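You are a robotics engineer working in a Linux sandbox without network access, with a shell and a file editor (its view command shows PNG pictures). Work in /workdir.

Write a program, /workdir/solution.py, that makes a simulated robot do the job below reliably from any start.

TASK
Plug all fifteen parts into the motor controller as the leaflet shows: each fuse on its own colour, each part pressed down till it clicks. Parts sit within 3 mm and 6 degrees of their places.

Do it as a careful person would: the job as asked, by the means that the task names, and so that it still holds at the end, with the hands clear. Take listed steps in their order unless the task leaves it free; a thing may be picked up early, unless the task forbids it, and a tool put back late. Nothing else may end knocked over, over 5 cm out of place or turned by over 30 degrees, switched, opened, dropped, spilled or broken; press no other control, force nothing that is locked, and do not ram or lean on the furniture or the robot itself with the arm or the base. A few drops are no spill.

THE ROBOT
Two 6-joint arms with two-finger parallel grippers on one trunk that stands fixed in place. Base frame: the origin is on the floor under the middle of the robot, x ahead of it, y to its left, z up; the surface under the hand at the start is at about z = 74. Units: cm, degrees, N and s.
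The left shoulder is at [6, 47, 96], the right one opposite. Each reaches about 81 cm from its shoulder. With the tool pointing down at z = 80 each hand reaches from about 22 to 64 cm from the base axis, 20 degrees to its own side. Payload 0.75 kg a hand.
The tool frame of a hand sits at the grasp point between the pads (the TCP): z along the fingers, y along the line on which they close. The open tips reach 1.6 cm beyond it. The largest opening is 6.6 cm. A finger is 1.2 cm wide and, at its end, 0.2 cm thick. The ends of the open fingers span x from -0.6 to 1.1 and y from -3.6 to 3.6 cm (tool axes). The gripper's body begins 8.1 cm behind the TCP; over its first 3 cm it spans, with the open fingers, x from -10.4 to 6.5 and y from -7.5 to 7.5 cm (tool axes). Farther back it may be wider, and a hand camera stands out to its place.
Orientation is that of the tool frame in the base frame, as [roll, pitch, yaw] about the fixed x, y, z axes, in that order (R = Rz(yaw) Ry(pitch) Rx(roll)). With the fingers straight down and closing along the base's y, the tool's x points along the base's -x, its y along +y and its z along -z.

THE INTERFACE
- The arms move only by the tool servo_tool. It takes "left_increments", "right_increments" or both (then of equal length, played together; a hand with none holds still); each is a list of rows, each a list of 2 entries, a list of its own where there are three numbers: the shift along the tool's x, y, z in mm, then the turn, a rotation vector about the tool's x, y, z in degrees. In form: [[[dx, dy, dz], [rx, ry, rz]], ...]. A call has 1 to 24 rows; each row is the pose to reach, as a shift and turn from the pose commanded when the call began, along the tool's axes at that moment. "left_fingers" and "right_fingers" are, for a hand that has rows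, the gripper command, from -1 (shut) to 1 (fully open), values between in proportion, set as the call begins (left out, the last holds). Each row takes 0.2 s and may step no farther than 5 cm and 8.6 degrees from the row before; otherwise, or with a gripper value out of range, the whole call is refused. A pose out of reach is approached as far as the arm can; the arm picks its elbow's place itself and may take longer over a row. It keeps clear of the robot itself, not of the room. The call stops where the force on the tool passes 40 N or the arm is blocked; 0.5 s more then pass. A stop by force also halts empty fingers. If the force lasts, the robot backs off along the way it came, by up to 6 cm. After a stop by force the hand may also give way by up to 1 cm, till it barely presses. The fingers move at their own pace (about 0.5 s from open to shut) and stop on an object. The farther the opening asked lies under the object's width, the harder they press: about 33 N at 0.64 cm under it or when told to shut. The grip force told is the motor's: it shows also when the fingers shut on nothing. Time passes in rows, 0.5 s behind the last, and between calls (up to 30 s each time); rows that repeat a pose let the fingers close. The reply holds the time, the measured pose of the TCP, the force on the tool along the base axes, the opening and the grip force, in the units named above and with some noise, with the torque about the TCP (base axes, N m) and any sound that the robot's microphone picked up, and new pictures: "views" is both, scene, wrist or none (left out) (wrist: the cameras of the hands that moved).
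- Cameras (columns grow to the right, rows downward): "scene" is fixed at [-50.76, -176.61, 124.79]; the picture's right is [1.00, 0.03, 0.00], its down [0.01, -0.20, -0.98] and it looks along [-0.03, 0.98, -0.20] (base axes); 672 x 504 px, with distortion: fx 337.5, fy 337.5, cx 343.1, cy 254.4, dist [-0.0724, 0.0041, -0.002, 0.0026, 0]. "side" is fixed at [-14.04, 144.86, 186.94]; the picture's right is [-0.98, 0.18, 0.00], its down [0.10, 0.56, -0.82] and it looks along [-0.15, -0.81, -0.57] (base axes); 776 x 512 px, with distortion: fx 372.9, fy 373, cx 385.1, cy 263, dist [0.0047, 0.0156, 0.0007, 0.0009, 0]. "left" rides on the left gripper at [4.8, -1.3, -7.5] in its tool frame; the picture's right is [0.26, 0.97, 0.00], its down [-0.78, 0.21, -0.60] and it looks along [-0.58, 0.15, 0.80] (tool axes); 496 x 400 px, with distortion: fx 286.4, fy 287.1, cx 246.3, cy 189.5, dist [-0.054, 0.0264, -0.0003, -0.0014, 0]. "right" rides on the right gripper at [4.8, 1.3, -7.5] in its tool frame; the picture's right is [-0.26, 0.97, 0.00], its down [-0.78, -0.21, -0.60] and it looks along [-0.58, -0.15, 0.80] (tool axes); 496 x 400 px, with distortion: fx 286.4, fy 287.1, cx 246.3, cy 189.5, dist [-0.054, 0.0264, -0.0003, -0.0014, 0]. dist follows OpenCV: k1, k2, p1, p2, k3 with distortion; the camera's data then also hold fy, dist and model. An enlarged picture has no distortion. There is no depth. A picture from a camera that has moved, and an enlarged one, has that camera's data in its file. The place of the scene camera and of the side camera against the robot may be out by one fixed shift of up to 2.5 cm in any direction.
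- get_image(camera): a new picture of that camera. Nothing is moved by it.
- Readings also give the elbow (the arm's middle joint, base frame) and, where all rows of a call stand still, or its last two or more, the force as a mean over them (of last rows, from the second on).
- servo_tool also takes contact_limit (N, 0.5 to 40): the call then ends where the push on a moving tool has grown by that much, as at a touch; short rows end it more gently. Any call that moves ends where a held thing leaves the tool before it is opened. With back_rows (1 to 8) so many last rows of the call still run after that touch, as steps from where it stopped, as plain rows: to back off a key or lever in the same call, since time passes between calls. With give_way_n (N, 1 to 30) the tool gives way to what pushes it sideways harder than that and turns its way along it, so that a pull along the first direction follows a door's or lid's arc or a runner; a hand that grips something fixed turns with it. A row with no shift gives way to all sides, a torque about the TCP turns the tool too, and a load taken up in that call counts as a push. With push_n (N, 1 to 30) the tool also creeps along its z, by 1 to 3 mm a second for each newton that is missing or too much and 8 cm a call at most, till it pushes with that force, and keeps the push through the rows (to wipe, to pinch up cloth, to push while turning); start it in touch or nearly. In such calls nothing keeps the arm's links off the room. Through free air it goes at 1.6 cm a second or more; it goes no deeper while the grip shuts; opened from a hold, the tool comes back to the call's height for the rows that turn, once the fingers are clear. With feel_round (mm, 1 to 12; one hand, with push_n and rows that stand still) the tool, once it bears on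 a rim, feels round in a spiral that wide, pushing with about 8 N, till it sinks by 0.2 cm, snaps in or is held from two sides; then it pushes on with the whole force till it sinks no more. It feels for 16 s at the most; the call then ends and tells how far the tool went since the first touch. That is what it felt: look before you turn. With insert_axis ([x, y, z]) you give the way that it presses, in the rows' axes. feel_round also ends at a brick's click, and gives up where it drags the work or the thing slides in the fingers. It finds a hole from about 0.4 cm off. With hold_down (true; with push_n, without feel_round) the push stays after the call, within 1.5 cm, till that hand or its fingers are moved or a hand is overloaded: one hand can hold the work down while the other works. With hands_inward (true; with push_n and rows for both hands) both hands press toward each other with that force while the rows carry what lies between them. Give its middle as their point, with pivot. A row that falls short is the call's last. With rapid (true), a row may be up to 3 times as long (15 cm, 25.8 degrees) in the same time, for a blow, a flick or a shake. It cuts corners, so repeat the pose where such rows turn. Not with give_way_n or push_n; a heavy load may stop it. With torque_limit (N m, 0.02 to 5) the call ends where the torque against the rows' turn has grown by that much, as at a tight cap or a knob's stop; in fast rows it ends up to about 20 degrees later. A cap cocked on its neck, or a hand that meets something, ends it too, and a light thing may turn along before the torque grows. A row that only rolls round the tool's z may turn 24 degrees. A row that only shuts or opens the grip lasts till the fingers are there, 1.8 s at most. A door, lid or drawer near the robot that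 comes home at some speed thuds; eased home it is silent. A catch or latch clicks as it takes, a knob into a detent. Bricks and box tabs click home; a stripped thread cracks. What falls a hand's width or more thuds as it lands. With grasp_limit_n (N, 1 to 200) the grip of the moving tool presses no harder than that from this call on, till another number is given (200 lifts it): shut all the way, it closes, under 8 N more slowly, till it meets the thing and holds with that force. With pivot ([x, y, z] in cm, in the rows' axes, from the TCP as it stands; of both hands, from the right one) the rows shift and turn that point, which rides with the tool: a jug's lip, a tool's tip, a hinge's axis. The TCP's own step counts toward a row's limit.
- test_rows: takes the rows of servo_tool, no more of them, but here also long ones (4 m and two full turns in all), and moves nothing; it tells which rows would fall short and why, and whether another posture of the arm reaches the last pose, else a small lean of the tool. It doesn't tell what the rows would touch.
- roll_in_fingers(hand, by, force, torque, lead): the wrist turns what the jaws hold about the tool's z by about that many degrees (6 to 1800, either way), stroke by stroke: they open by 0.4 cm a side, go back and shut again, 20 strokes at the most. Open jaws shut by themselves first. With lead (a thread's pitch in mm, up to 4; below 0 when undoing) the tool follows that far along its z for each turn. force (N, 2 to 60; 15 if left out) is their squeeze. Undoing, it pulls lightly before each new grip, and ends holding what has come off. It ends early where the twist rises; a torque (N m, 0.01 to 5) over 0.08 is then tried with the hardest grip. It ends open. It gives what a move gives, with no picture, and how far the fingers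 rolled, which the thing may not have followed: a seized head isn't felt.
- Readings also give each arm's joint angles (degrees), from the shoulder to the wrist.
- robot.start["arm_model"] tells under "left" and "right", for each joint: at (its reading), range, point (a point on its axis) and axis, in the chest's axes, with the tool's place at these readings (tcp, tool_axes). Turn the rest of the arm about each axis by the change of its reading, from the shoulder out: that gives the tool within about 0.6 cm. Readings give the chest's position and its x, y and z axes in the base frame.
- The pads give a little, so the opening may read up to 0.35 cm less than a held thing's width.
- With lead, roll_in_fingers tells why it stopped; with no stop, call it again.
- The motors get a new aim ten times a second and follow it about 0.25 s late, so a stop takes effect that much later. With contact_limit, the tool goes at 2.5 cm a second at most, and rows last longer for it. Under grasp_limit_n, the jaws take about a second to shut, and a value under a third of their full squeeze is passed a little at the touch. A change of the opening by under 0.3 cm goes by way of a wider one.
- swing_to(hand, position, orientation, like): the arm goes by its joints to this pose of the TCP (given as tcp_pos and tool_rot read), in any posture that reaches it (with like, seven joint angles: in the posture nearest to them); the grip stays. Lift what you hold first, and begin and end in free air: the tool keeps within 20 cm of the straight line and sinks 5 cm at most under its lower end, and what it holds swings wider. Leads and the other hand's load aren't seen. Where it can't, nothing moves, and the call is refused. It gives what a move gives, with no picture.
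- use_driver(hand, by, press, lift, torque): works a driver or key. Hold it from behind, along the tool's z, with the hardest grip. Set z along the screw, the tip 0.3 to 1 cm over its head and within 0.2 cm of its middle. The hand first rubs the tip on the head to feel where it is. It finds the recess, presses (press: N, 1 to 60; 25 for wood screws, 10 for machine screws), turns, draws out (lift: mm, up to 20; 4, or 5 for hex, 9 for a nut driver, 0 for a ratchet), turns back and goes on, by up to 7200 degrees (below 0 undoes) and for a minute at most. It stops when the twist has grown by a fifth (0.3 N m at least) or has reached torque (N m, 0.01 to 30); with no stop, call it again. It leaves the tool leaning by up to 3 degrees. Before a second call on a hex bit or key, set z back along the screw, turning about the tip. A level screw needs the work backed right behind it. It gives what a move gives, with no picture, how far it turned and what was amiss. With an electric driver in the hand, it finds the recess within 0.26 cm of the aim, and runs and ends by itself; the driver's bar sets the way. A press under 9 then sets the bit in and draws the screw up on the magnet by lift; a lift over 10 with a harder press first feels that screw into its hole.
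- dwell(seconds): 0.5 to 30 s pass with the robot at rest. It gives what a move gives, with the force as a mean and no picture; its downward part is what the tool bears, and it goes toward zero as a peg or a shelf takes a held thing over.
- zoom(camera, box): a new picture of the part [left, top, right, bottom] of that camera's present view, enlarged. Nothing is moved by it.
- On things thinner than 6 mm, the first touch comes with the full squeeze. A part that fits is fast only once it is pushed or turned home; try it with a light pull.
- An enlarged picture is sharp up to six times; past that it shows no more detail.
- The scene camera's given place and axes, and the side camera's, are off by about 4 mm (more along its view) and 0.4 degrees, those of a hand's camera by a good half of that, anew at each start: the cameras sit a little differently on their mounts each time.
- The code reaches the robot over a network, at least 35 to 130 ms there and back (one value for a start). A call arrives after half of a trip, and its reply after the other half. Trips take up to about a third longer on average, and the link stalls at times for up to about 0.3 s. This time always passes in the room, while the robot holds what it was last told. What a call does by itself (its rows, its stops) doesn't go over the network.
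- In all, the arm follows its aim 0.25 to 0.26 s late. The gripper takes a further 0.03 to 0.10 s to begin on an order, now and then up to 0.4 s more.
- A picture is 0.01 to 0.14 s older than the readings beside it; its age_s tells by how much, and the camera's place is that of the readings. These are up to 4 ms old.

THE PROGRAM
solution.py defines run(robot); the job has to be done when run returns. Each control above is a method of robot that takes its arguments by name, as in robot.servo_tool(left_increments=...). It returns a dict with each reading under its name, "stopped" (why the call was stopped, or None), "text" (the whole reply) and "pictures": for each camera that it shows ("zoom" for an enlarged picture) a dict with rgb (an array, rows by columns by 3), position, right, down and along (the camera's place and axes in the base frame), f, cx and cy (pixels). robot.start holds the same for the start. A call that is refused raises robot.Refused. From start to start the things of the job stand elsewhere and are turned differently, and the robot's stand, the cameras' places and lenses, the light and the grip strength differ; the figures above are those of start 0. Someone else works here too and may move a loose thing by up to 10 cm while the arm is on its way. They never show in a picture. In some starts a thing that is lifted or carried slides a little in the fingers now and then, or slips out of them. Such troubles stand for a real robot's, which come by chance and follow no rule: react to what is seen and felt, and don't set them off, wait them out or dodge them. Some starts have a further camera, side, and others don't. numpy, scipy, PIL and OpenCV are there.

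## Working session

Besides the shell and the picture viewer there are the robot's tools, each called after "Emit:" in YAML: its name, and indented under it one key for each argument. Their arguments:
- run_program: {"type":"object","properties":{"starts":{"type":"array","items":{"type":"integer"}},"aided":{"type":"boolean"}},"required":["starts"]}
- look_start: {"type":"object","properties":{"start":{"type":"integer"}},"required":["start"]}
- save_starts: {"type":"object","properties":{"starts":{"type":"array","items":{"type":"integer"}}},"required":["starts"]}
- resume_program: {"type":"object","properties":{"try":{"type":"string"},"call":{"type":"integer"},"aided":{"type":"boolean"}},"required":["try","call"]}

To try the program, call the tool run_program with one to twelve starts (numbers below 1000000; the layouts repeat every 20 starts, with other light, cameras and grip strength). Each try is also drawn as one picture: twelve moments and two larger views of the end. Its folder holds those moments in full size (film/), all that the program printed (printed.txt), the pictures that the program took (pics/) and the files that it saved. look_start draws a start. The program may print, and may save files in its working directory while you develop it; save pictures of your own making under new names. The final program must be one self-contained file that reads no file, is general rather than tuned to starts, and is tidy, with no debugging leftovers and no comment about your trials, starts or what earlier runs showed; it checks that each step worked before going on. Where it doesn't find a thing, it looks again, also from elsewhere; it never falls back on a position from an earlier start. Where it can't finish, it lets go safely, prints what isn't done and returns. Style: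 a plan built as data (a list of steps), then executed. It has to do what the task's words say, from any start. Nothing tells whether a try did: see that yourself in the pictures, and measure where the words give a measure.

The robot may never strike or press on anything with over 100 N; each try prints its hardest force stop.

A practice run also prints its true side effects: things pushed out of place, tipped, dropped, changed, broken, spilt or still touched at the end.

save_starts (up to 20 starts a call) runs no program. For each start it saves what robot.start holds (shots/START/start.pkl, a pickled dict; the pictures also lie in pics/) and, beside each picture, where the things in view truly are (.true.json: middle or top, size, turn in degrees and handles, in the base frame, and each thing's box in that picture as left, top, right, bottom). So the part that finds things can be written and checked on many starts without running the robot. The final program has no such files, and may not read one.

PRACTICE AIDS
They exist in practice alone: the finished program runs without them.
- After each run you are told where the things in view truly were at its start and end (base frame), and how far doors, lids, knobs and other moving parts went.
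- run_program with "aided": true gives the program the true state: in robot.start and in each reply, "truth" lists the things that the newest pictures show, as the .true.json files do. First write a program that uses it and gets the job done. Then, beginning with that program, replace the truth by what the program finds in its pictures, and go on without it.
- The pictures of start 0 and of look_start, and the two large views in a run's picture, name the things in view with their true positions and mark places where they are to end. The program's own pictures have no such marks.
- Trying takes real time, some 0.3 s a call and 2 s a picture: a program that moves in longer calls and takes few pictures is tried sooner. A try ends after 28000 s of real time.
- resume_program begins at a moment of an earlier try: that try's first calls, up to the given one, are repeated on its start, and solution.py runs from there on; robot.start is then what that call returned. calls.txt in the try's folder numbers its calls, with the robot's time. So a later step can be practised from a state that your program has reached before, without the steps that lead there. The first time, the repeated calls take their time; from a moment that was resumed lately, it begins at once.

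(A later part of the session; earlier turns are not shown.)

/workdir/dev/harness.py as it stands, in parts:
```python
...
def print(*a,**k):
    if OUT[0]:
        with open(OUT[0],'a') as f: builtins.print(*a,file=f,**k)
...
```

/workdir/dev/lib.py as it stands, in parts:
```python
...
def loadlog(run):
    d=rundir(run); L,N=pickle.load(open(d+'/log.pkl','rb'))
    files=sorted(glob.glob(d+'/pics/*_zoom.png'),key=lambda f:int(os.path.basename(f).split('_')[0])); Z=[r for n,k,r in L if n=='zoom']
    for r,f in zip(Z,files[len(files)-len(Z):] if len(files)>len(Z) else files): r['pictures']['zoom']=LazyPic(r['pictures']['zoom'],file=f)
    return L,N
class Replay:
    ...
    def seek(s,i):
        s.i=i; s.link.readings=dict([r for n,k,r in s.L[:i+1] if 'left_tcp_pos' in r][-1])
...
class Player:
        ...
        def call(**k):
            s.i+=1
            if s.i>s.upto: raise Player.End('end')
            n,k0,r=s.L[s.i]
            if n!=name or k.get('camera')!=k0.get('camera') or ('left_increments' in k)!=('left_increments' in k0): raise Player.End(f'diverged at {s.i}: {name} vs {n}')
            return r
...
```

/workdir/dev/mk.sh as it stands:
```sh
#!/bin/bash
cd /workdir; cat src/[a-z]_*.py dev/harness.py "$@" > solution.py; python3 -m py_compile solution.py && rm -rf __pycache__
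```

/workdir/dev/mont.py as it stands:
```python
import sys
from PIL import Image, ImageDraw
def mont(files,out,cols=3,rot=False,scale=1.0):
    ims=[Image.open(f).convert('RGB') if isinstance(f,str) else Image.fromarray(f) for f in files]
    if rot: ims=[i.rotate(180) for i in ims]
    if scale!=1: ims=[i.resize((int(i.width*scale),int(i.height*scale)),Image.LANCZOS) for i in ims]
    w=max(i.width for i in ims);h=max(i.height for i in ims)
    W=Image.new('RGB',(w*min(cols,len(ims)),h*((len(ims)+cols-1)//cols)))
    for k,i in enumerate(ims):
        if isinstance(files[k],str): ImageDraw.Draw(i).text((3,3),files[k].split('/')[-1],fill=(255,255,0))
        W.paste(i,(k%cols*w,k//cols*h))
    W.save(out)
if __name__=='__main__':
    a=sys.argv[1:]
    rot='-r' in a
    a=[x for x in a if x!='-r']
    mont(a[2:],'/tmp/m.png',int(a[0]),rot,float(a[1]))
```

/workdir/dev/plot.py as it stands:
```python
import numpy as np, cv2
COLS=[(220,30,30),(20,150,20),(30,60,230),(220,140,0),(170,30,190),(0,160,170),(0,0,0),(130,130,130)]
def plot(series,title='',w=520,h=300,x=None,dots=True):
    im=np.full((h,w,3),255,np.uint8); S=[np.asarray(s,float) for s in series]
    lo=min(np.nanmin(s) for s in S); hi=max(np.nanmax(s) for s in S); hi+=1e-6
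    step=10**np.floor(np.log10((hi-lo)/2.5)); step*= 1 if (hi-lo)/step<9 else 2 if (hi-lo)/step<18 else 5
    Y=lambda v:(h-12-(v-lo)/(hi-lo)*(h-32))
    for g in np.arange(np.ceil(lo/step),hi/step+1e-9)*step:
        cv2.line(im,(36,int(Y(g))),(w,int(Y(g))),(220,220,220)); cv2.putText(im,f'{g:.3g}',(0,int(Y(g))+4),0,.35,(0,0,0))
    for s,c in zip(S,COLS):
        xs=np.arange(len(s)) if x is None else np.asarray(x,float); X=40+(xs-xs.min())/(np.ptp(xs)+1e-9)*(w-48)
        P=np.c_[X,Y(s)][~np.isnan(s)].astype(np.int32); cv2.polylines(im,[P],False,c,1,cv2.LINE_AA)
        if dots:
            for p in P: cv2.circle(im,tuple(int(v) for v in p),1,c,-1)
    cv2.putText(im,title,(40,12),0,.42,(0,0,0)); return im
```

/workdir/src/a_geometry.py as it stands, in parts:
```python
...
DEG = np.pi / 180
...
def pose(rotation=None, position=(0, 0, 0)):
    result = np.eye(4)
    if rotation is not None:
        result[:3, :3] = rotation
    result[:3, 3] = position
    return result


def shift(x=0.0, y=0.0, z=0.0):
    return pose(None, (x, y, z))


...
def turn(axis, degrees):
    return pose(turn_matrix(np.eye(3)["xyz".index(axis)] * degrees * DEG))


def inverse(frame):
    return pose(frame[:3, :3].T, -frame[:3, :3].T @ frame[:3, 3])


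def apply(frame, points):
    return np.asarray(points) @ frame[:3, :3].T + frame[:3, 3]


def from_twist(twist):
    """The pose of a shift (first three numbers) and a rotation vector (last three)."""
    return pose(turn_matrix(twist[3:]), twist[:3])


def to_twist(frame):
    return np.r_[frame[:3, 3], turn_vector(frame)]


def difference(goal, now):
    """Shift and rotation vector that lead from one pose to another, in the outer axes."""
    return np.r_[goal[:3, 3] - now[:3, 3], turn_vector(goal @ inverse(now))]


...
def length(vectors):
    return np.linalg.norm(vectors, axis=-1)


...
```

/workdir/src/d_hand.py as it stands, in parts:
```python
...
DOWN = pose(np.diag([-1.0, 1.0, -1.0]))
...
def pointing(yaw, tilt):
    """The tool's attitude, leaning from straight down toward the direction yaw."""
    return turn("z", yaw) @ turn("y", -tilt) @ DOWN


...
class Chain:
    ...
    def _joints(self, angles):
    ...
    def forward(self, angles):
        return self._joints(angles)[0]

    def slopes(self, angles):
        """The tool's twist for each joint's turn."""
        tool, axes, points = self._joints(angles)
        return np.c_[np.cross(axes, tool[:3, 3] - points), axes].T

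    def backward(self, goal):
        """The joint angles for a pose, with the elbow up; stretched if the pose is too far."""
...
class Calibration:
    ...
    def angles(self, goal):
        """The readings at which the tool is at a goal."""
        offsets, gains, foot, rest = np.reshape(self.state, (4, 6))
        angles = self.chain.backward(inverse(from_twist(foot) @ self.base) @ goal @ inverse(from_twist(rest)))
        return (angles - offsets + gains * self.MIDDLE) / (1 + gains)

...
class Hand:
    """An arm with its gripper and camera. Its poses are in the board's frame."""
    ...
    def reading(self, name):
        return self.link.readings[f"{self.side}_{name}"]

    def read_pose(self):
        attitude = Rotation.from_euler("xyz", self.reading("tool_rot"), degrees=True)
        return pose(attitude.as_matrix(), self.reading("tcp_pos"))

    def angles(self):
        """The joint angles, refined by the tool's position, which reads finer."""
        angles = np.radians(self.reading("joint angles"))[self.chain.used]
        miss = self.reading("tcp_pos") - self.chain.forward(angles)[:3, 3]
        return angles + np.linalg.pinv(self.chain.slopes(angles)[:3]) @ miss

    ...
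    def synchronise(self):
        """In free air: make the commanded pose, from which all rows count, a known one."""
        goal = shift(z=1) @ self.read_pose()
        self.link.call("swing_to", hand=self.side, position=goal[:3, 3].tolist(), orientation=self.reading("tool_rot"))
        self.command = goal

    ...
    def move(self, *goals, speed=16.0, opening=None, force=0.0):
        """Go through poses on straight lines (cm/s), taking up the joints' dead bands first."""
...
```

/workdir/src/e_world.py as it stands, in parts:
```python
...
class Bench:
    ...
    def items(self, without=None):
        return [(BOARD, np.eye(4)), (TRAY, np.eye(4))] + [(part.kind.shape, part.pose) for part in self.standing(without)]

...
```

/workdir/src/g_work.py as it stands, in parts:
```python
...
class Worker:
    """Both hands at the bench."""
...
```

```bash
cd /workdir && cat > dev/ik.py <<'E'
exec(open('/workdir/dev/lib.py').read())
def calls_of(run):
    """each servo call: the rows as poses, and the readings before and after"""
    L,NT=loadlog(run); R=Replay(L); H={s:Hand(R.link,s) for s in('left','right')}; C={s:h.read_pose() for s,h in H.items()}; out=[]; known=set(); tags={n['call']:n for n in NT}
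    def st(h):
        q=h.angles(); J=h.chain.slopes(q); F=np.array(h.reading('wrist_force')); z=h.read_pose()[:3,2]
        return q,-J.T@np.r_[F,np.array(h.reading('wrist_torque'))*100+np.cross(-19.5*z,F)]/100
    for i,(n,k,r) in enumerate(L):
        if n=='swing_to': C[k['hand']]=pose(Rotation.from_euler('xyz',k['orientation'],degrees=True).as_matrix(),k['position']); known.add(k['hand'])
        if n!='servo_tool': continue
        s='left' if 'left_increments' in k else 'right'; h=H[s]; R.seek(i-1); q0,t0=st(h); R.seek(i); q,t=st(h)
        rows=[C[s]@from_twist(np.r_[np.array(a)/10,np.array(b)*DEG]) for a,b in k[s+'_increments']]
        if s in known: out.append(dict(run=run,call=i,h=h,c0=C[s],rows=rows,q0=q0,t0=t0,q=q,t=t,note=tags.get(i,{}),F=h.reading('wrist_force')))
        C[s]=rows[-1]
        if r['stopped']: known.discard(s)
    return out
E
cat > /tmp/a.py <<'E'
exec(open('/workdir/dev/ik.py').read())
kp=np.array([200,200,200,80,80,80.])
for run in ('016/1',):
    for d in calls_of(run)[:60]:
        ch=d['h'].chain; J=ch.slopes(d['q']); qc=d['q']+d['t']/kp; e=difference(ch.forward(qc),d['rows'][-1]); b=d['q'][0]*ch.axes.sum(1)[0]; Rz=turn('z',-b/DEG)[:3,:3]
        st=difference(d['rows'][-1],([d['c0']]+d['rows'])[-2]); tot=difference(d['rows'][-1],d['c0'])
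        print(d['call'],len(d['rows']),'tot',np.round(Rz@tot[:3]*10,1),np.round(Rz@tot[3:]/DEG,1),'err mm',np.round(Rz@e[:3]*10,1),'deg',np.round(Rz@e[3:]/DEG,2),'|%.2f|'%(length(e[3:])/DEG))
E
python3 /tmp/a.py | sed 's/  */ /g'
```

```text
5 10 tot [ 235.5 -121.7 -2.6] [ 7.9 -9.6 -15.5] err mm [-2. 2.7 -9.9] deg [-0.31 1.37 0.02] |1.40|
7 5 tot [ -9.7 24. -105.6] [-0.3 11.3 -4.1] err mm [-1.1 0.1 -9.1] deg [ 0.02 0.89 -0.13] |0.90|
9 9 tot [ 15.8 66.9 -61.5] [ -3.7 -15.7 -52.8] err mm [ -6. -0.1 -11. ] deg [0.26 1.83 0.45] |1.90|
11 9 tot [ 5.2 -36.4 -8.9] [ 1.7 -6.3 50.2] err mm [ -6.4 1.5 -12.9] deg [-0.14 1.82 -0.08] |1.83|
13 8 tot [-117.7 137.4 29.6] [ -0.6 7.2 -31.1] err mm [-2.9 -0.8 -7.5] deg [ 0.1 1.18 -0.09] |1.19|
14 10 tot [235.5 120.8 -2.5] [-7.9 -9.7 15.2] err mm [ -4.6 1. -13.6] deg [ 0.28 1.67 -0.04] |1.70|
16 5 tot [ -16.1 -24. -108.1] [ 3.6 9.1 -0.7] err mm [-3.2 -2.8 -9.8] deg [-0.23 1.17 -0.21] |1.21|
18 9 tot [ 15. -69. -75.4] [ 1.8 -17.2 51.1] err mm [ -4.1 -1.3 -10.5] deg [-0.16 1.34 0.1 ] |1.36|
20 9 tot [ 5.4 35. -11.8] [ -1.4 -3.4 -50.3] err mm [ -4. 0.5 -10.8] deg [0.17 1.48 0.18] |1.50|
22 10 tot [-110.8 -141.5 50.6] [ 0.4 3.3 31.1] err mm [-2.9 -0.5 -7.2] deg [-0.27 1.25 -0.25] |1.30|
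23 14 tot [282.9 21.7 -38.5] [-10.3 -25.9 -45.1] err mm [ -6.9 0.5 -21.2] deg [0.25 2.25 0.18] |2.27|
25 1 tot [ 2. 0.1 11.7] [ 0. -0.9 0.4] err mm [ -5.2 -0.9 -15.7] deg [ 0.23 1.57 -0.15] |1.59|
27 1 tot [-3.7 -3.7 -6.4] [ 0. 0.8 -0.6] err mm [ -4.7 0.9 -16. ] deg [ 0.29 1.55 -0.06] |1.58|
28 2 tot [ 2.1 1.5 -2. ] [-0.3 -0.4 1.1] err mm [ -4.2 1.5 -17.6] deg [0.14 1.83 0.06] |1.83|
29 2 tot [-0.5 2.7 1.7] [-0.1 0.4 -0.1] err mm [ -4.7 -2.3 -17.5] deg [ 0.31 1.6 -0.25] |1.65|
31 4 tot [ 1.3 -1.3 0.2] [ 0.4 -0.4 0.2] err mm [ -5.5 0.1 -17.6] deg [ 0.04 2.03 -0.35] |2.06|
32 4 tot [-0.9 1.4 1.2] [-0.3 0.4 -0.1] err mm [ -4.5 -1.3 -16.3] deg [ 0.23 1.6 -0.24] |1.63|
33 4 tot [ -2. -2. -12.] [-0. 1. -0.1] err mm [ -5.4 0.5 -18.4] deg [0.03 1.82 0.04] |1.82|
34 4 tot [-0.8 -0.4 -2.3] [-0.1 0.3 -0.1] err mm [ -6.2 -1.3 -18.7] deg [ 0.13 1.66 -0.25] |1.68|
35 4 tot [-1.4 -0.5 -5.6] [-0. 0.3 -0.2] err mm [ -6. 0.7 -19.5] deg [ 0.18 1.77 -0.17] |1.79|
37 4 tot [ 5.7 0.2 30. ] [-0. -2.6 -0. ] err mm [ -3.3 -1.4 -16.4] deg [ 0.25 1.28 -0.1 ] |1.30|
39 7 tot [ -1.8 1.2 -15.6] [ 0.4 1.1 -0.7] err mm [ -5.6 0.8 -18.6] deg [0.24 1.92 0.04] |1.93|
40 1 tot [-1.2 0.1 9.4] [ 1. -0.3 -0.9] err mm [ -5.1 -0.7 -18.1] deg [ 0.15 1.75 -0.26] |1.77|
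42 1 tot [1.6 2.7 0.5] [-0.1 -0.3 0.5] err mm [ -4.6 0.2 -19. ] deg [ 0.28 1.94 -0.29] |1.98|
43 2 tot [-0.8 -2.8 3.7] [-0.7 0.3 -0.4] err mm [ -5.3 0.2 -15.8] deg [ 0.2 1.7 -0.01] |1.72|
44 2 tot [-1.3 -0.9 -4.6] [0.1 0.3 0.2] err mm [ -5.7 1.2 -17.2] deg [ 0.29 1.73 -0.43] |1.81|
46 4 tot [ 0.6 1. -0. ] [-0.6 -0.1 0.3] err mm [ -4.6 1.6 -15.4] deg [ 0.12 1.61 -0.12] |1.62|
47 4 tot [ 2. -2. 1.2] [ 0.2 -0.7 0.3] err mm [ -4.8 0.9 -17.6] deg [ 0.04 1.94 -0.28] |1.96|
48 4 tot [ -2.8 1.7 -12.4] [-0.2 1.4 -0.1] err mm [ -5.2 -2. -17.4] deg [ 0.09 1.55 -0.24] |1.57|
49 4 tot [-0.1 -0.5 -1. ] [-0.1 -0.1 -0.2] err mm [ -5.9 -0.9 -17.6] deg [ 0.1 1.86 -0.2 ] |1.88|
50 4 tot [-0.9 -0.1 -3.9] [-0. 0.3 0. ] err mm [ -4.9 0.1 -14. ] deg [ 0.35 1.51 -0.34] |1.59|
52 4 tot [ 5.5 -0.2 33. ] [ 0. -2.6 -0.1] err mm [ -4.8 -2. -15.9] deg [ 0.37 1.62 -0.49] |1.73|
54 5 tot [ -2.6 1. -25.8] [0.3 1.7 0.4] err mm [ -5.6 0.2 -19.1] deg [0.22 1.96 0.06] |1.98|
55 1 tot [-4.2 1.1 6.6] [ 1.4 0.5 -1.4] err mm [ -3.9 1.1 -19. ] deg [0.07 1.91 0.09] |1.92|
57 1 tot [ 2.7 -2.4 4.3] [-0.2 -0.5 0.3] err mm [ -4.8 0.7 -19.3] deg [0.34 2.24 0.05] |2.27|
58 2 tot [1.6 0.9 3.9] [-0.2 0. 0.5] err mm [ -5.4 0.5 -21.4] deg [ 0.1 2.34 -0.08] |2.34|
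59 2 tot [ 0.8 -4.1 2.9] [ 0. -0.2 -0.2] err mm [ -3.1 -2.2 -15. ] deg [ 0.14 1.53 -0.12] |1.54|
61 4 tot [-0.7 3.3 -0.6] [ 2. 0.2 -0.5] err mm [ -3.3 0.7 -15.6] deg [0.13 1.5 0.29] |1.54|
62 4 tot [0.2 1.7 1.3] [-0.2 0.2 0.3] err mm [ -4.8 -1.7 -18.6] deg [ 0.47 1.51 -0.41] |1.64|
63 4 tot [ -2.7 -2. -15.3] [ 0.2 1. -0.2] err mm [ -5.3 1.6 -20.7] deg [ 0.07 2.06 -0.02] |2.06|
64 4 tot [-0.7 0.3 -5.2] [-0.1 0.4 0. ] err mm [ -4.3 -0.1 -15.4] deg [0.03 1.38 0.09] |1.38|
65 4 tot [-0.9 -0.1 -6.3] [-0.1 0.4 0. ] err mm [ -5.5 -0.6 -17.1] deg [ 0.04 1.73 -0.24] |1.75|
67 4 tot [ 5.4 -0.3 30.3] [-0.1 -2.5 -0. ] err mm [ -4.2 0.5 -16.8] deg [ 0.41 1.8 -0.13] |1.85|
69 6 tot [ -1.3 1.4 -21.8] [-2.7 0.5 1.2] err mm [ -5. 0.9 -19.4] deg [ 0.14 2.08 -0.08] |2.09|
70 1 tot [-2.6 -1.7 6.2] [ 0.7 0.4 -1.3] err mm [ -4.8 -0.5 -20.5] deg [ 0.3 2.03 -0.06] |2.05|
72 1 tot [2.6 3.1 3.2] [ 0. -0.3 0.6] err mm [ -3.6 -0.5 -16.9] deg [ 0.14 1.64 -0.11] |1.65|
73 2 tot [-2.7 -1.6 1.1] [ 1.2 0.5 -1.3] err mm [ -4.7 -1.7 -17.3] deg [ 0.19 1.56 -0.17] |1.58|
74 2 tot [-0.2 -2.5 0.6] [-0.2 -0. -0.1] err mm [ -3.8 2.7 -16.5] deg [0.2 1.47 0.25] |1.50|
76 4 tot [ 2.1 2.3 -2.1] [-0.1 -0.4 0.8] err mm [ -3.2 -0.1 -14.7] deg [ 0.26 1.27 -0.11] |1.30|
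77 4 tot [-0.1 1.2 2.5] [ 0.1 -0. -0.3] err mm [ -4.5 -0.1 -16.3] deg [0.12 1.49 0.03] |1.50|
78 4 tot [ -3.6 -1.6 -17. ] [-0.1 1.3 0. ] err mm [ -5.5 0.1 -19.2] deg [ 0.22 1.85 -0.1 ] |1.86|
79 4 tot [-0.2 0.1 -1.4] [ 0.1 0.1 -0.2] err mm [ -4.3 1.2 -15.3] deg [0.13 1.42 0.22] |1.44|
80 4 tot [-0.3 -0. -2.4] [-0. 0.1 0.1] err mm [ -5.4 0.2 -19.5] deg [ 0.07 1.95 -0.04] |1.95|
82 4 tot [ 6.2 0. 30.6] [-0.1 -2.5 0.1] err mm [ -2.8 -0.4 -18. ] deg [ 0.31 2. -0.19] |2.03|
84 6 tot [ -1.3 0.5 -21.3] [-1.6 0.9 1.6] err mm [ -5.9 2.8 -21.6] deg [0.43 2.33 0.05] |2.37|
85 1 tot [ 2.3 0.7 11.6] [-0.1 -0.7 0.2] err mm [ -4.2 -0.2 -17.1] deg [0.19 1.9 0.08] |1.91|
87 1 tot [-2.8 -3.2 -2.4] [-0.2 1.1 -0.4] err mm [ -4.1 -1.8 -15.4] deg [ 0.07 1.56 -0.06] |1.56|
88 2 tot [-0.3 0.2 -0.6] [ 0.4 0.1 -0. ] err mm [ -3.9 -1.3 -14.4] deg [0.43 1.4 0.01] |1.46|
89 2 tot [-0.3 1. 0. ] [0. 0.3 0.2] err mm [ -4.1 -1.5 -15.5] deg [ 0.3 1.38 -0.21] |1.43|
91 4 tot [ 1.6 -0. -0.2] [ 0.6 -0.5 0.2] err mm [ -4. -1.4 -14.2] deg [ 0.33 1.31 -0.18] |1.36|
```

```bash
cd /workdir && cat > dev/e8.py <<'E'
def experiment(robot):
    w=Worker(robot); h=w.hands[1]; OUT[0]=None
    h.move(shift(38,-30,100)@DOWN); h.synchronise(); h.move(shift(60,-6,85)@pointing(0,45)); OUT[0]='out.txt'
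    def series(name,f,n=10):
        o=[]
        for k in range(n):
            p0,q0=h.read_pose(),h.angles(); f(1-2*(k%2)); o.append(np.r_[turn('z',-45)[:3,:3]@h.read_pose()[:3,3]*10,h.angles()[2]/DEG])
        o=np.array(o)-o[0]; print(name); print('\n'.join('   '+a+' '.join('%5.1f'%v for v in r) for a,r in zip(('rad','tan','z  ','elb'),o.T)))
    def sv(rows,**k): w.link.call('servo_tool',right_increments=rows,**k)
    Z=[0,0,0]
    series('zero x1',lambda s:sv([[Z,Z]]))
    series('zero x4',lambda s:sv([[Z,Z]]*4))
    series('0.01',lambda s:sv([[[0,.01*s,0],Z]]))
    series('0.3',lambda s:sv([[[0,.3*s,0],Z]]))
    series('1',lambda s:sv([[[0,1*s,0],Z]]))
    series('1 x3',lambda s:sv([[[0,1*s,0],Z]]*3))
    series('5',lambda s:sv([[[0,5*s,0],Z]]))
    series('5 x3',lambda s:sv([[[0,5*s,0],Z]]*3))
    series('roll',lambda s:sv([[Z,[0,0,2*s]]]))
    series('5 contact',lambda s:sv([[[0,5*s,0],Z]],contact_limit=40))
    series('wrist pivot',lambda s:sv([[Z,[0,1.*s,0]]],pivot=[0,0,-20]))
    g=shift(z=1.7)@h.read_pose(); rot=h.reading('tool_rot')
    series('swing',lambda s:w.link.call('swing_to',hand='right',position=(g[:3,3]+[0,.25*s,0]).tolist(),orientation=rot))
    series('dwell',lambda s:w.link.call('dwell',seconds=.5),6)
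E
dev/mk.sh dev/e8.py
```

```text
(no output)
```

Emit:
run_program:
  starts: [1]

```text
start 1: the program ran to its end; ended at 122 s after 129 calls; force stops 0; side effects: none; picture: runs/017_start1/film.png
truly, at the start (base frame, cm): processor module middle [49.0, -24.3, 76.1], turned -90.0 degrees; display module middle [63.0, 24.5, 76.2], turned -90.0 degrees; terminal plug middle [63.0, -17.3, 76.5], turned -90.0 degrees; terminal plug middle [63.0, -22.6, 76.5], turned -90.0 degrees; terminal plug middle [63.0, -27.9, 76.5], turned -90.0 degrees; plug-in relay middle [49.0, 25.0, 77.3], turned -90.0 degrees; plug-in relay middle [49.0, 17.5, 77.3], turned -90.0 degrees; encoder knob middle [63.0, 17.0, 76.8], turned -90.0 degrees; encoder knob middle [49.0, -17.3, 76.8], turned -90.0 degrees; cup carrier middle [52.5, 59.5, 76.9], turned -90.0 degrees; red patch lead middle [44.8, -58.8, 74.3]; cup practice board middle [56.0, 61.0, 75.5], turned -90.0 degrees; red patch plug middle [54.9, -63.3, 74.6], turned -90.0 degrees; small black lid middle [47.5, 44.7, 75.8], turned -90.0 degrees; carrier handle middle [66.5, 59.5, 81.1], turned -90.0 degrees; red patch plug middle [54.9, -54.3, 74.6], turned -90.0 degrees
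truly, at the end (base frame, cm): processor module middle [49.0, -24.3, 76.1], turned -90.0 degrees; display module middle [63.0, 24.5, 76.2], turned -90.0 degrees; terminal plug middle [63.0, -17.3, 76.5], turned -90.0 degrees; terminal plug middle [63.0, -22.6, 76.5], turned -90.0 degrees; terminal plug middle [63.0, -27.9, 76.5], turned -90.0 degrees; plug-in relay middle [49.0, 25.0, 77.3], turned -90.0 degrees; plug-in relay middle [49.0, 17.5, 77.3], turned -90.0 degrees; encoder knob middle [63.0, 17.0, 76.8], turned -90.0 degrees; encoder knob middle [49.0, -17.3, 76.8], turned -90.0 degrees; controller main board middle [55.0, -0.5, 76.7], turned -90.0 degrees; controller kit board middle [56.0, -0.5, 75.0], turned -90.0 degrees; controller leaflet middle [82.8, 4.9, 87.3], turned -90.0 degrees; cup carrier middle [52.5, 59.5, 76.9], turned -90.0 degrees; black patch plug middle [54.9, -39.8, 74.6], turned -90.0 degrees; cup practice board middle [56.0, 61.0, 75.5], turned -90.0 degrees; small black lid middle [47.5, 44.7, 75.8], turned -90.0 degrees
calls 130 real 114 cpu 1 clicks 0
```

```bash
cd /workdir && cat runs/017_start1/out.txt | cut -c1-200
```

```text
zero x1
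   rad  0.0   0.2   0.3   0.4   0.5   0.6   0.6   0.7   0.7   0.5
   tan  0.0   0.1   0.1   0.1   0.2   0.3   0.2   0.3   0.3   0.2
   z    0.0   0.2   0.2   0.2   0.2   0.2   0.1   0.1   0.1  -0.1
   elb  0.0  -0.0  -0.0  -0.1  -0.1  -0.1  -0.1  -0.1  -0.2  -0.1
zero x4
   rad  0.0   0.1   0.1   0.1   0.1   0.3   0.3   0.4   0.4   0.4
   tan  0.0   0.1   0.1   0.1   0.1   0.3   0.3   0.4   0.4   0.4
   z    0.0  -0.1  -0.2  -0.3  -0.4  -0.4  -0.5  -0.6  -0.7  -0.8
   elb  0.0  -0.0  -0.0  -0.0  -0.1  -0.1  -0.1  -0.1  -0.1  -0.1
0.01
   rad  0.0   0.2   0.2   0.2   0.2   0.2   0.2   0.2   0.2   0.3
   tan  0.0  -0.2  -0.2  -0.2  -0.2  -0.2  -0.2  -0.2  -0.2  -0.1
   z    0.0   0.0   0.0  -0.1  -0.2  -0.2  -0.3  -0.3  -0.4  -0.5
   elb  0.0  -0.0  -0.0  -0.0  -0.1  -0.1  -0.1  -0.1  -0.0  -0.0
0.3
   rad  0.0  -0.1   1.6   1.6   2.3   2.4   2.3   2.4   2.4   2.3
   tan  0.0   0.2   0.2   0.2   0.5   0.4   0.4   0.3   0.3   0.3
   z    0.0  -0.4   2.6   2.5   3.1   3.1   3.0   2.9   2.8   2.6
   elb  0.0  -0.0  -0.6  -0.6  -1.0  -1.1  -1.0  -1.1  -1.1  -1.0
1
   rad  0.0  -0.5  -0.6  -1.1  -1.2  -1.1  -0.7  -0.8  -0.8  -1.1
   tan  0.0  -0.1  -0.2  -0.1  -0.2  -0.1  -0.3  -0.3  -0.3  -0.1
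   z    0.0  -0.7  -0.8  -1.8  -1.9  -1.9  -1.2  -1.3  -1.4  -1.5
   elb  0.0   0.2   0.1   0.3   0.3   0.3   0.1   0.2   0.2   0.3
1 x3
   rad  0.0  -0.9  -0.8  -0.7   0.9   0.9   0.9   0.9   1.0   0.9
   tan  0.0   0.1   0.0   0.0  -0.1  -0.4  -0.4  -0.4  -0.4  -0.4
   z    0.0  -2.3  -2.2  -2.0   1.2   1.1   1.1   1.0   1.0   0.8
   elb  0.0   0.4   0.3   0.3  -0.3  -0.3  -0.3  -0.3  -0.3  -0.3
5
   rad  0.0  -1.4   1.1  -0.5   2.1  -0.2   2.5  -1.1   2.1  -1.8
   tan  0.0   0.4  -0.8  -0.4  -0.4  -0.6   0.0   0.2   0.1   0.6
   z    0.0  -3.6  -0.1  -4.4  -0.7  -6.0  -1.2  -9.8  -2.1 -10.7
   elb  0.0   0.7  -0.6   0.0  -1.2  -0.2  -1.4  -0.0  -1.4   0.3
5 x3
   rad  0.0  -3.7   0.3  -3.8  -0.6  -3.2   0.1  -1.8   1.1  -3.0
   tan  0.0   0.4  -0.1   0.3   0.6   0.5   0.4   0.1   0.8  -0.5
   z    0.0  -8.0  -0.2  -8.0  -1.2  -6.8   0.5  -3.1   3.1  -5.8
   elb  0.0   1.6   0.1   1.6   0.4   1.4   0.1   0.8  -0.4   1.3
roll
   rad  0.0  -0.1  -0.7  -1.1  -0.4  -0.6  -0.8  -0.7  -0.7  -0.4
   tan  0.0  -0.5  -0.3  -0.1  -0.3   0.3  -0.5  -0.3  -0.0  -0.4
   z    0.0  -0.4  -1.1  -0.9  -0.4  -0.8  -0.3  -0.2  -0.3   0.7
   elb  0.0   0.1   0.3   0.1   0.2   0.2   0.1   0.1   0.1   0.1
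5 contact
   rad  0.0  -3.9  -1.5  -4.7  -2.8  -4.8  -1.1  -2.5  -0.5  -3.4
   tan  0.0   0.4  -0.2  -0.5  -0.4   0.1  -0.4   0.5   0.2   0.7
   z    0.0  -8.8  -3.3 -10.8  -5.8 -10.6  -2.3  -5.1  -1.2  -7.6
   elb  0.0   1.6   0.6   1.9   1.1   1.9   0.4   1.0   0.2   1.4
wrist pivot
   rad  0.0   0.5  -0.3   0.6   0.4   0.6  -0.3   0.3   0.0   0.4
   tan  0.0  -1.3  -0.3  -2.2  -1.1  -2.3  -1.0  -2.1  -0.7  -2.3
   z    0.0   1.1  -0.3   1.5   0.7   2.0   0.5   1.7   0.5   2.2
   elb  0.0   0.0   0.1   0.1   0.1   0.1   0.1   0.1   0.0   0.1
swing
   rad  0.0  -3.7  -0.4  -3.3  -0.4  -3.0  -1.2  -3.7  -0.6  -3.0
   tan  0.0   0.1  -0.1   0.4  -0.1  -0.2   0.1  -0.5  -0.3   0.4
   z    0.0  -8.6  -0.4  -7.2  -0.5  -6.8  -2.4  -8.1  -0.9  -6.2
   elb  0.0   1.5   0.1   1.3   0.1   1.2   0.5   1.5   0.2   1.2
dwell
   rad  0.0   0.0  -0.1  -0.1  -0.1  -0.1
   tan  0.0   0.0  -0.1  -0.1  -0.1  -0.2
   z    0.0   0.1   0.2   0.2   0.3   0.4
   elb  0.0   0.0   0.1   0.1   0.1   0.1
```

```bash
cd /workdir && cat > dev/e8.py <<'E'
def experiment(robot):
    w=Worker(robot); h=w.hands[1]; OUT[0]=None
    h.move(shift(38,-30,100)@DOWN); h.synchronise(); h.move(shift(62,-5,85)@pointing(0,45)); OUT[0]='out.txt'; print(h.angles()/DEG)
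    def series(name,f,n=14):
        o=[]
        try:
          for k in range(n):
            f(1-2*(k%2)); o.append(np.r_[turn('z',-45)[:3,:3]@h.read_pose()[:3,3]*10,h.angles()[[1,2,3,4]]/DEG])
        except Trouble as t: print(name,t); return
        o=np.array(o)-o[0]; print(name); print('\n'.join('   '+a+' '.join('%4.1f'%v for v in r) for a,r in zip(('rad','tan','z  ','sh ','elb','j4 ','j5 '),o.T)))
    def sv(rows,**k): w.link.call('servo_tool',right_increments=rows,**k)
    Z=[0,0,0]
    def plain(s):
        t=to_twist(shift(z=-20)@turn('y',s)@shift(z=20)); sv([[(t[:3]*10).tolist(),(t[3:]/DEG).tolist()]])
    series('wrist pivot',lambda s:sv([[Z,[0,1.*s,0]]],pivot=[0,0,-20]))
    series('wrist plain',plain)
    series('roll',lambda s:sv([[Z,[0,0,2*s]]]))
    series('tilt',lambda s:sv([[Z,[0,0.3*s,0]]]))
    series('0.1',lambda s:sv([[[0,.1*s,0],Z]]))
    series('0.3',lambda s:sv([[[0,.3*s,0],Z]]))
    series('there and back',lambda s:sv([[[0,.3*s,0],Z],[Z,Z]]))
    c=h.command; q=h.chain.backward(c); _,axes,pts=h.chain._joints(q); a=c[:3,:3].T@axes[1]; p=apply(inverse(c),pts[1])
    series('shoulder pivot',lambda s:sv([[Z,(-a*s*1.25).tolist()],[Z,(-a*s*2.5).tolist()]],pivot=p.tolist()))
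E
dev/mk.sh dev/e8.py
```

```text
(no output)
```

Emit:
run_program:
  starts: [1]

```text
start 1: the program ran to its end; ended at 102 s after 115 calls; force stops 0; side effects: none; picture: runs/018_start1/film.png
truly, at the start (base frame, cm): processor module middle [49.0, -24.3, 76.1], turned -90.0 degrees; display module middle [63.0, 24.5, 76.2], turned -90.0 degrees; terminal plug middle [63.0, -17.3, 76.5], turned -90.0 degrees; terminal plug middle [63.0, -22.6, 76.5], turned -90.0 degrees; terminal plug middle [63.0, -27.9, 76.5], turned -90.0 degrees; plug-in relay middle [49.0, 25.0, 77.3], turned -90.0 degrees; plug-in relay middle [49.0, 17.5, 77.3], turned -90.0 degrees; encoder knob middle [63.0, 17.0, 76.8], turned -90.0 degrees; encoder knob middle [49.0, -17.3, 76.8], turned -90.0 degrees; cup carrier middle [52.5, 59.5, 76.9], turned -90.0 degrees; red patch lead middle [44.8, -58.8, 74.3]; cup practice board middle [56.0, 61.0, 75.5], turned -90.0 degrees; red patch plug middle [54.9, -63.3, 74.6], turned -90.0 degrees; small black lid middle [47.5, 44.7, 75.8], turned -90.0 degrees; carrier handle middle [66.5, 59.5, 81.1], turned -90.0 degrees; red patch plug middle [54.9, -54.3, 74.6], turned -90.0 degrees
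truly, at the end (base frame, cm): processor module middle [49.0, -24.3, 76.1], turned -90.0 degrees; display module middle [63.0, 24.5, 76.2], turned -90.0 degrees; terminal plug middle [63.0, -17.3, 76.5], turned -90.0 degrees; terminal plug middle [63.0, -22.6, 76.5], turned -90.0 degrees; terminal plug middle [63.0, -27.9, 76.5], turned -90.0 degrees; plug-in relay middle [49.0, 25.0, 77.3], turned -90.0 degrees; plug-in relay middle [49.0, 17.5, 77.3], turned -90.0 degrees; encoder knob middle [49.0, -17.3, 76.8], turned -90.0 degrees; controller main board middle [55.0, -0.5, 76.7], turned -90.0 degrees; controller kit board middle [56.0, -0.5, 75.0], turned -90.0 degrees; controller leaflet middle [82.8, 4.9, 87.3], turned -90.0 degrees; cup carrier middle [52.5, 59.5, 76.9], turned -90.0 degrees; cup practice board middle [56.0, 61.0, 75.5], turned -90.0 degrees; black patch plug middle [54.9, -39.8, 74.6], turned -90.0 degrees; small black lid middle [47.5, 44.7, 75.8], turned -90.0 degrees; carrier handle middle [66.5, 59.5, 81.1], turned -90.0 degrees
calls 116 real 98 cpu 1 clicks 0
```

```bash
cd /workdir && cat runs/018_start1/out.txt | cut -c1-200
```

```text
[ 45.22  64.23  34.34 -38.79  53.33  61.1 ]
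wrist pivot
   rad 0.0  0.1 -0.9  0.4  0.8  2.4 -0.3  0.0  1.1  2.1  2.1  1.3  0.2  0.5
   tan 0.0 -1.7  0.4 -1.3  0.1  0.0  0.0 -0.6 -0.1 -0.8 -0.1 -1.0 -0.5 -1.2
   z   0.0  1.0 -0.7  2.2  1.2  2.2 -2.8 -2.1 -0.2  1.5  0.8 -2.2 -3.3 -2.5
   sh  0.0  0.0  0.1  0.2  0.4  0.4  0.4  0.4  0.8  0.9  0.9  0.8  0.9  0.8
   elb 0.0  0.0 -0.2 -0.7 -1.1 -1.1 -0.3 -0.5 -1.6 -2.0 -1.9 -1.0 -1.2 -1.1
   j4  0.0 -0.9  0.3 -0.4  0.4  0.0  0.2 -0.0  0.5  0.2  0.5 -0.3  0.2 -0.2
   j5  0.0  0.0  0.4  0.5  0.7  0.1  0.2  0.3  0.8  0.9  0.8  0.2  0.6  0.5
wrist plain
   rad 0.0  1.1  0.4  2.1  1.1  1.3  0.1  0.1 -1.8  0.6  0.0  0.3 -0.8  0.2
   tan 0.0 -0.2 -0.4 -0.5  0.6 -0.3  0.6 -0.5  0.4  0.0 -0.3 -1.0  0.6 -0.5
   z   0.0  1.1  0.4  2.7  2.3 -0.2 -2.9 -2.4 -7.5 -2.6 -1.3 -0.9 -4.4 -3.0
   sh  0.0 -0.0  0.0  0.0  0.2  0.1  0.1  0.1  0.1  0.1  0.1  0.2  0.1  0.1
   elb 0.0  0.1 -0.1 -0.2 -0.8 -0.1  0.3  0.3  1.1  0.3  0.0 -0.1  0.5  0.5
   j4  0.0 -0.4 -0.1 -0.4  0.5 -0.3  0.0 -0.3 -0.1 -0.3 -0.1 -0.5  0.0 -0.6
   j5  0.0 -0.4 -0.0 -0.4  0.4 -0.4 -0.4 -0.4 -0.6 -0.6 -0.1 -0.1 -0.3 -0.6
roll
   rad 0.0  1.0  0.6  0.9  1.2  1.6  1.6  2.1  2.4  2.1  1.1  0.9  0.8  0.3
   tan 0.0  0.0  0.3 -0.4  0.2 -0.1 -0.4 -0.3 -0.3 -0.6 -0.6 -0.5  0.2 -1.0
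   z   0.0  1.7 -0.9  1.7  1.3  4.5  4.9  4.5  4.4  3.9  1.4  0.9 -4.1 -0.5
   sh  0.0 -0.0 -0.1 -0.0 -0.0  0.0  0.1 -0.0  0.1  0.3  0.3  0.2  0.2  0.3
   elb 0.0 -0.2  0.4 -0.2 -0.1 -0.8 -0.9 -0.6 -0.7 -1.1 -0.7 -0.5  0.4 -0.4
   j4  0.0 -0.0 -0.2 -0.1 -0.0  0.2  0.2 -0.0 -0.1 -0.0 -0.0 -0.0 -0.2 -0.2
   j5  0.0 -0.1 -0.6 -0.1 -0.3  0.2  0.4 -0.0 -0.1  0.3  0.2  0.1 -0.9  0.2
tilt
   rad 0.0  0.0 -0.1  0.6  0.6  0.6  0.6  0.6  0.6 -1.2 -1.2 -0.1  0.1  0.5
   tan 0.0  0.0  0.1 -0.3 -0.3 -0.3 -0.3 -0.3 -0.2  0.2  0.2  0.1  0.1  0.2
   z   0.0  0.0  0.0  1.0  1.1  1.1  1.2  1.2  1.3 -2.1 -2.2  0.0  0.5  2.5
   sh  0.0  0.0 -0.0  0.1  0.1  0.1  0.1  0.1  0.1 -0.1 -0.0  0.0  0.1  0.1
   elb 0.0  0.0  0.0 -0.4 -0.3 -0.4 -0.4 -0.4 -0.4  0.4  0.4 -0.1 -0.2 -0.6
   j4  0.0  0.0  0.0  0.1  0.1  0.1  0.1  0.1  0.1 -0.0 -0.0  0.1  0.1  0.2
   j5  0.0  0.0  0.0  0.1  0.1  0.1  0.1  0.1  0.1  0.0  0.0  0.1  0.2  0.4
0.1
   rad 0.0  0.0  0.0  0.0  0.0  0.0  0.0  1.3  1.3  1.4  1.6  1.7  1.6  1.6
   tan 0.0  0.0  0.0  0.0  0.0  0.0  0.0 -0.3 -0.3 -0.4 -0.4 -0.4 -0.4 -0.4
   z   0.0  0.1  0.1  0.0  0.0  0.0  0.0  2.0  2.1  2.7  3.0  3.1  3.0  3.0
   sh  0.0 -0.0 -0.0  0.0  0.0  0.0  0.0  0.1  0.1  0.1  0.2  0.2  0.1  0.1
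   elb 0.0  0.0  0.0  0.0  0.0  0.0  0.0 -0.5 -0.5 -0.7 -0.8 -0.8 -0.7 -0.7
   j4  0.0 -0.0 -0.0  0.0  0.0  0.0  0.0  0.1  0.1  0.1  0.1  0.1  0.1  0.1
   j5  0.0  0.0  0.0  0.0  0.0  0.0  0.0  0.0  0.0  0.1  0.2  0.2  0.1  0.1
0.3
   rad 0.0  0.1  0.1  0.2  0.2  0.2  0.1  0.4  0.3  0.2  0.4  0.3  0.4  0.4
   tan 0.0  0.1  0.1  0.2  0.2  0.2  0.1  0.1  0.0  0.1  0.1  0.1  0.1  0.2
   z   0.0 -0.4 -0.5 -0.5 -0.5 -0.6 -0.7  0.3  0.3  0.4  0.4  0.3  0.3  0.3
   sh  0.0  0.0  0.0  0.0  0.0  0.0  0.0  0.1  0.1  0.1  0.1  0.1  0.1  0.1
   elb 0.0  0.1  0.1  0.1  0.1  0.1  0.1 -0.2 -0.3 -0.2 -0.2 -0.2 -0.2 -0.2
   j4  0.0 -0.1 -0.1 -0.1 -0.1 -0.1 -0.1 -0.1 -0.1 -0.1 -0.1 -0.1 -0.1 -0.1
   j5  0.0 -0.1 -0.1 -0.1 -0.1 -0.2 -0.2  0.0  0.1  0.1  0.0  0.1  0.0  0.0
there and back
   rad 0.0 -0.1  0.1  0.1  0.1 -1.4 -1.3 -1.3 -1.3 -1.1 -1.1 -1.1  0.8  1.3
   tan 0.0 -0.1 -0.1 -0.1 -0.1  0.0 -0.1  0.0  0.0  0.0  0.0 -0.1  0.0 -0.4
   z   0.0 -0.1  0.0  0.0  0.0 -3.4 -3.3 -3.2 -3.1 -3.0 -2.9 -2.8  1.9  3.6
   sh  0.0  0.0  0.0  0.0  0.0 -0.1 -0.0 -0.0 -0.0 -0.0 -0.0 -0.0  0.1  0.1
   elb 0.0 -0.0 -0.1 -0.1 -0.1  0.6  0.6  0.6  0.6  0.5  0.5  0.5 -0.4 -0.8
   j4  0.0  0.0  0.0  0.0  0.0 -0.1 -0.1 -0.1 -0.1 -0.1 -0.1 -0.1 -0.0  0.1
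   j5  0.0  0.1  0.0  0.0  0.0 -0.2 -0.1 -0.2 -0.2 -0.2 -0.2 -0.2  0.1  0.3
shoulder pivot
   rad 0.0 -0.8 -0.9 -1.8 -1.2 -2.3 -2.3 -2.7 -0.5 -0.1  0.2 -0.9 -0.7 -3.6
   tan 0.0  1.8  1.9  1.9  1.6  1.8  0.8  3.7  2.9  3.0  2.3  0.4  0.1 -0.1
   z   0.0 -4.5 -1.6 -6.0  2.8 -4.5 -0.2 -6.2 -0.7 -4.9  0.0 -9.2  0.3 -7.3
   sh  0.0  0.2 -0.4 -0.1 -1.2 -0.5 -1.1 -0.6 -0.5  0.4 -0.1  0.9 -0.6 -0.7
   elb 0.0  0.2  1.1  1.1  1.8  1.7  2.2  2.2  1.1  0.0  0.1 -0.2  1.0  2.6
   j4  0.0  0.1 -0.2 -0.1 -0.2 -0.2 -0.7 -0.7 -0.2  0.0  0.0  0.1  0.0 -0.3
   j5  0.0 -0.1 -0.5 -0.4 -0.7 -0.6 -0.8 -0.8 -0.5 -0.1 -0.1 -0.0 -0.5 -1.1
```

```bash
cd /workdir && python3 - <<'E'
s=open('dev/e8.py').read(); i=s.index("    series('wrist pivot'")
s=s[:i]+'''    series('give roll',lambda s:sv([[Z,[0,0,2*s]]],give_way_n=30))
    series('give 1',lambda s:sv([[[0,1*s,0],Z]],give_way_n=30))
    series('give wrist',lambda s:sv([[Z,[0,1.*s,0]]],pivot=[0,0,-20],give_way_n=30))
    series('give 8',lambda s:sv([[[0,8*s,0],Z]],give_way_n=30))
    series('rapid wrist',lambda s:sv([[Z,[0,1.*s,0]]],pivot=[0,0,-20],rapid=True))
    series('torque wrist',lambda s:sv([[Z,[0,1.*s,0]]],pivot=[0,0,-20],torque_limit=5))
    series('wrist x8',lambda s:sv([[Z,[0,k/8*s,0]] for k in range(1,9)],pivot=[0,0,-20]),10)
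    series('tiny x24',lambda s:sv([[[0,k*.02*s,0],Z] for k in range(1,25)]),6)
'''
open('dev/e8.py','w').write(s)
E
dev/mk.sh dev/e8.py
```

```text
(no output)
```

Emit:
run_program:
  starts: [1]

```text
start 1: the program ran to its end; ended at 130 s after 103 calls; force stops 0; side effects: none; picture: runs/019_start1/film.png
truly, at the start (base frame, cm): processor module middle [49.0, -24.3, 76.1], turned -90.0 degrees; display module middle [63.0, 24.5, 76.2], turned -90.0 degrees; terminal plug middle [63.0, -17.3, 76.5], turned -90.0 degrees; terminal plug middle [63.0, -22.6, 76.5], turned -90.0 degrees; terminal plug middle [63.0, -27.9, 76.5], turned -90.0 degrees; plug-in relay middle [49.0, 25.0, 77.3], turned -90.0 degrees; plug-in relay middle [49.0, 17.5, 77.3], turned -90.0 degrees; encoder knob middle [63.0, 17.0, 76.8], turned -90.0 degrees; encoder knob middle [49.0, -17.3, 76.8], turned -90.0 degrees; cup carrier middle [52.5, 59.5, 76.9], turned -90.0 degrees; red patch lead middle [44.8, -58.8, 74.3]; cup practice board middle [56.0, 61.0, 75.5], turned -90.0 degrees; red patch plug middle [54.9, -63.3, 74.6], turned -90.0 degrees; small black lid middle [47.5, 44.7, 75.8], turned -90.0 degrees; carrier handle middle [66.5, 59.5, 81.1], turned -90.0 degrees; red patch plug middle [54.9, -54.3, 74.6], turned -90.0 degrees
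truly, at the end (base frame, cm): processor module middle [49.0, -24.3, 76.1], turned -90.0 degrees; display module middle [63.0, 24.5, 76.2], turned -90.0 degrees; terminal plug middle [63.0, -17.3, 76.5], turned -90.0 degrees; terminal plug middle [63.0, -22.6, 76.5], turned -90.0 degrees; terminal plug middle [63.0, -27.9, 76.5], turned -90.0 degrees; plug-in relay middle [49.0, 25.0, 77.3], turned -90.0 degrees; plug-in relay middle [49.0, 17.5, 77.3], turned -90.0 degrees; encoder knob middle [63.0, 17.0, 76.8], turned -90.0 degrees; encoder knob middle [49.0, -17.3, 76.8], turned -90.0 degrees; controller main board middle [55.0, -0.5, 76.7], turned -90.0 degrees; controller kit board middle [56.0, -0.5, 75.0], turned -90.0 degrees; controller leaflet middle [82.8, 4.9, 87.3], turned -90.0 degrees; cup carrier middle [52.5, 59.5, 76.9], turned -90.0 degrees; black patch plug middle [54.9, -39.8, 74.6], turned -90.0 degrees; cup practice board middle [56.0, 61.0, 75.5], turned -90.0 degrees; small black lid middle [47.5, 44.7, 75.8], turned -90.0 degrees
calls 104 real 95 cpu 1 clicks 0
```

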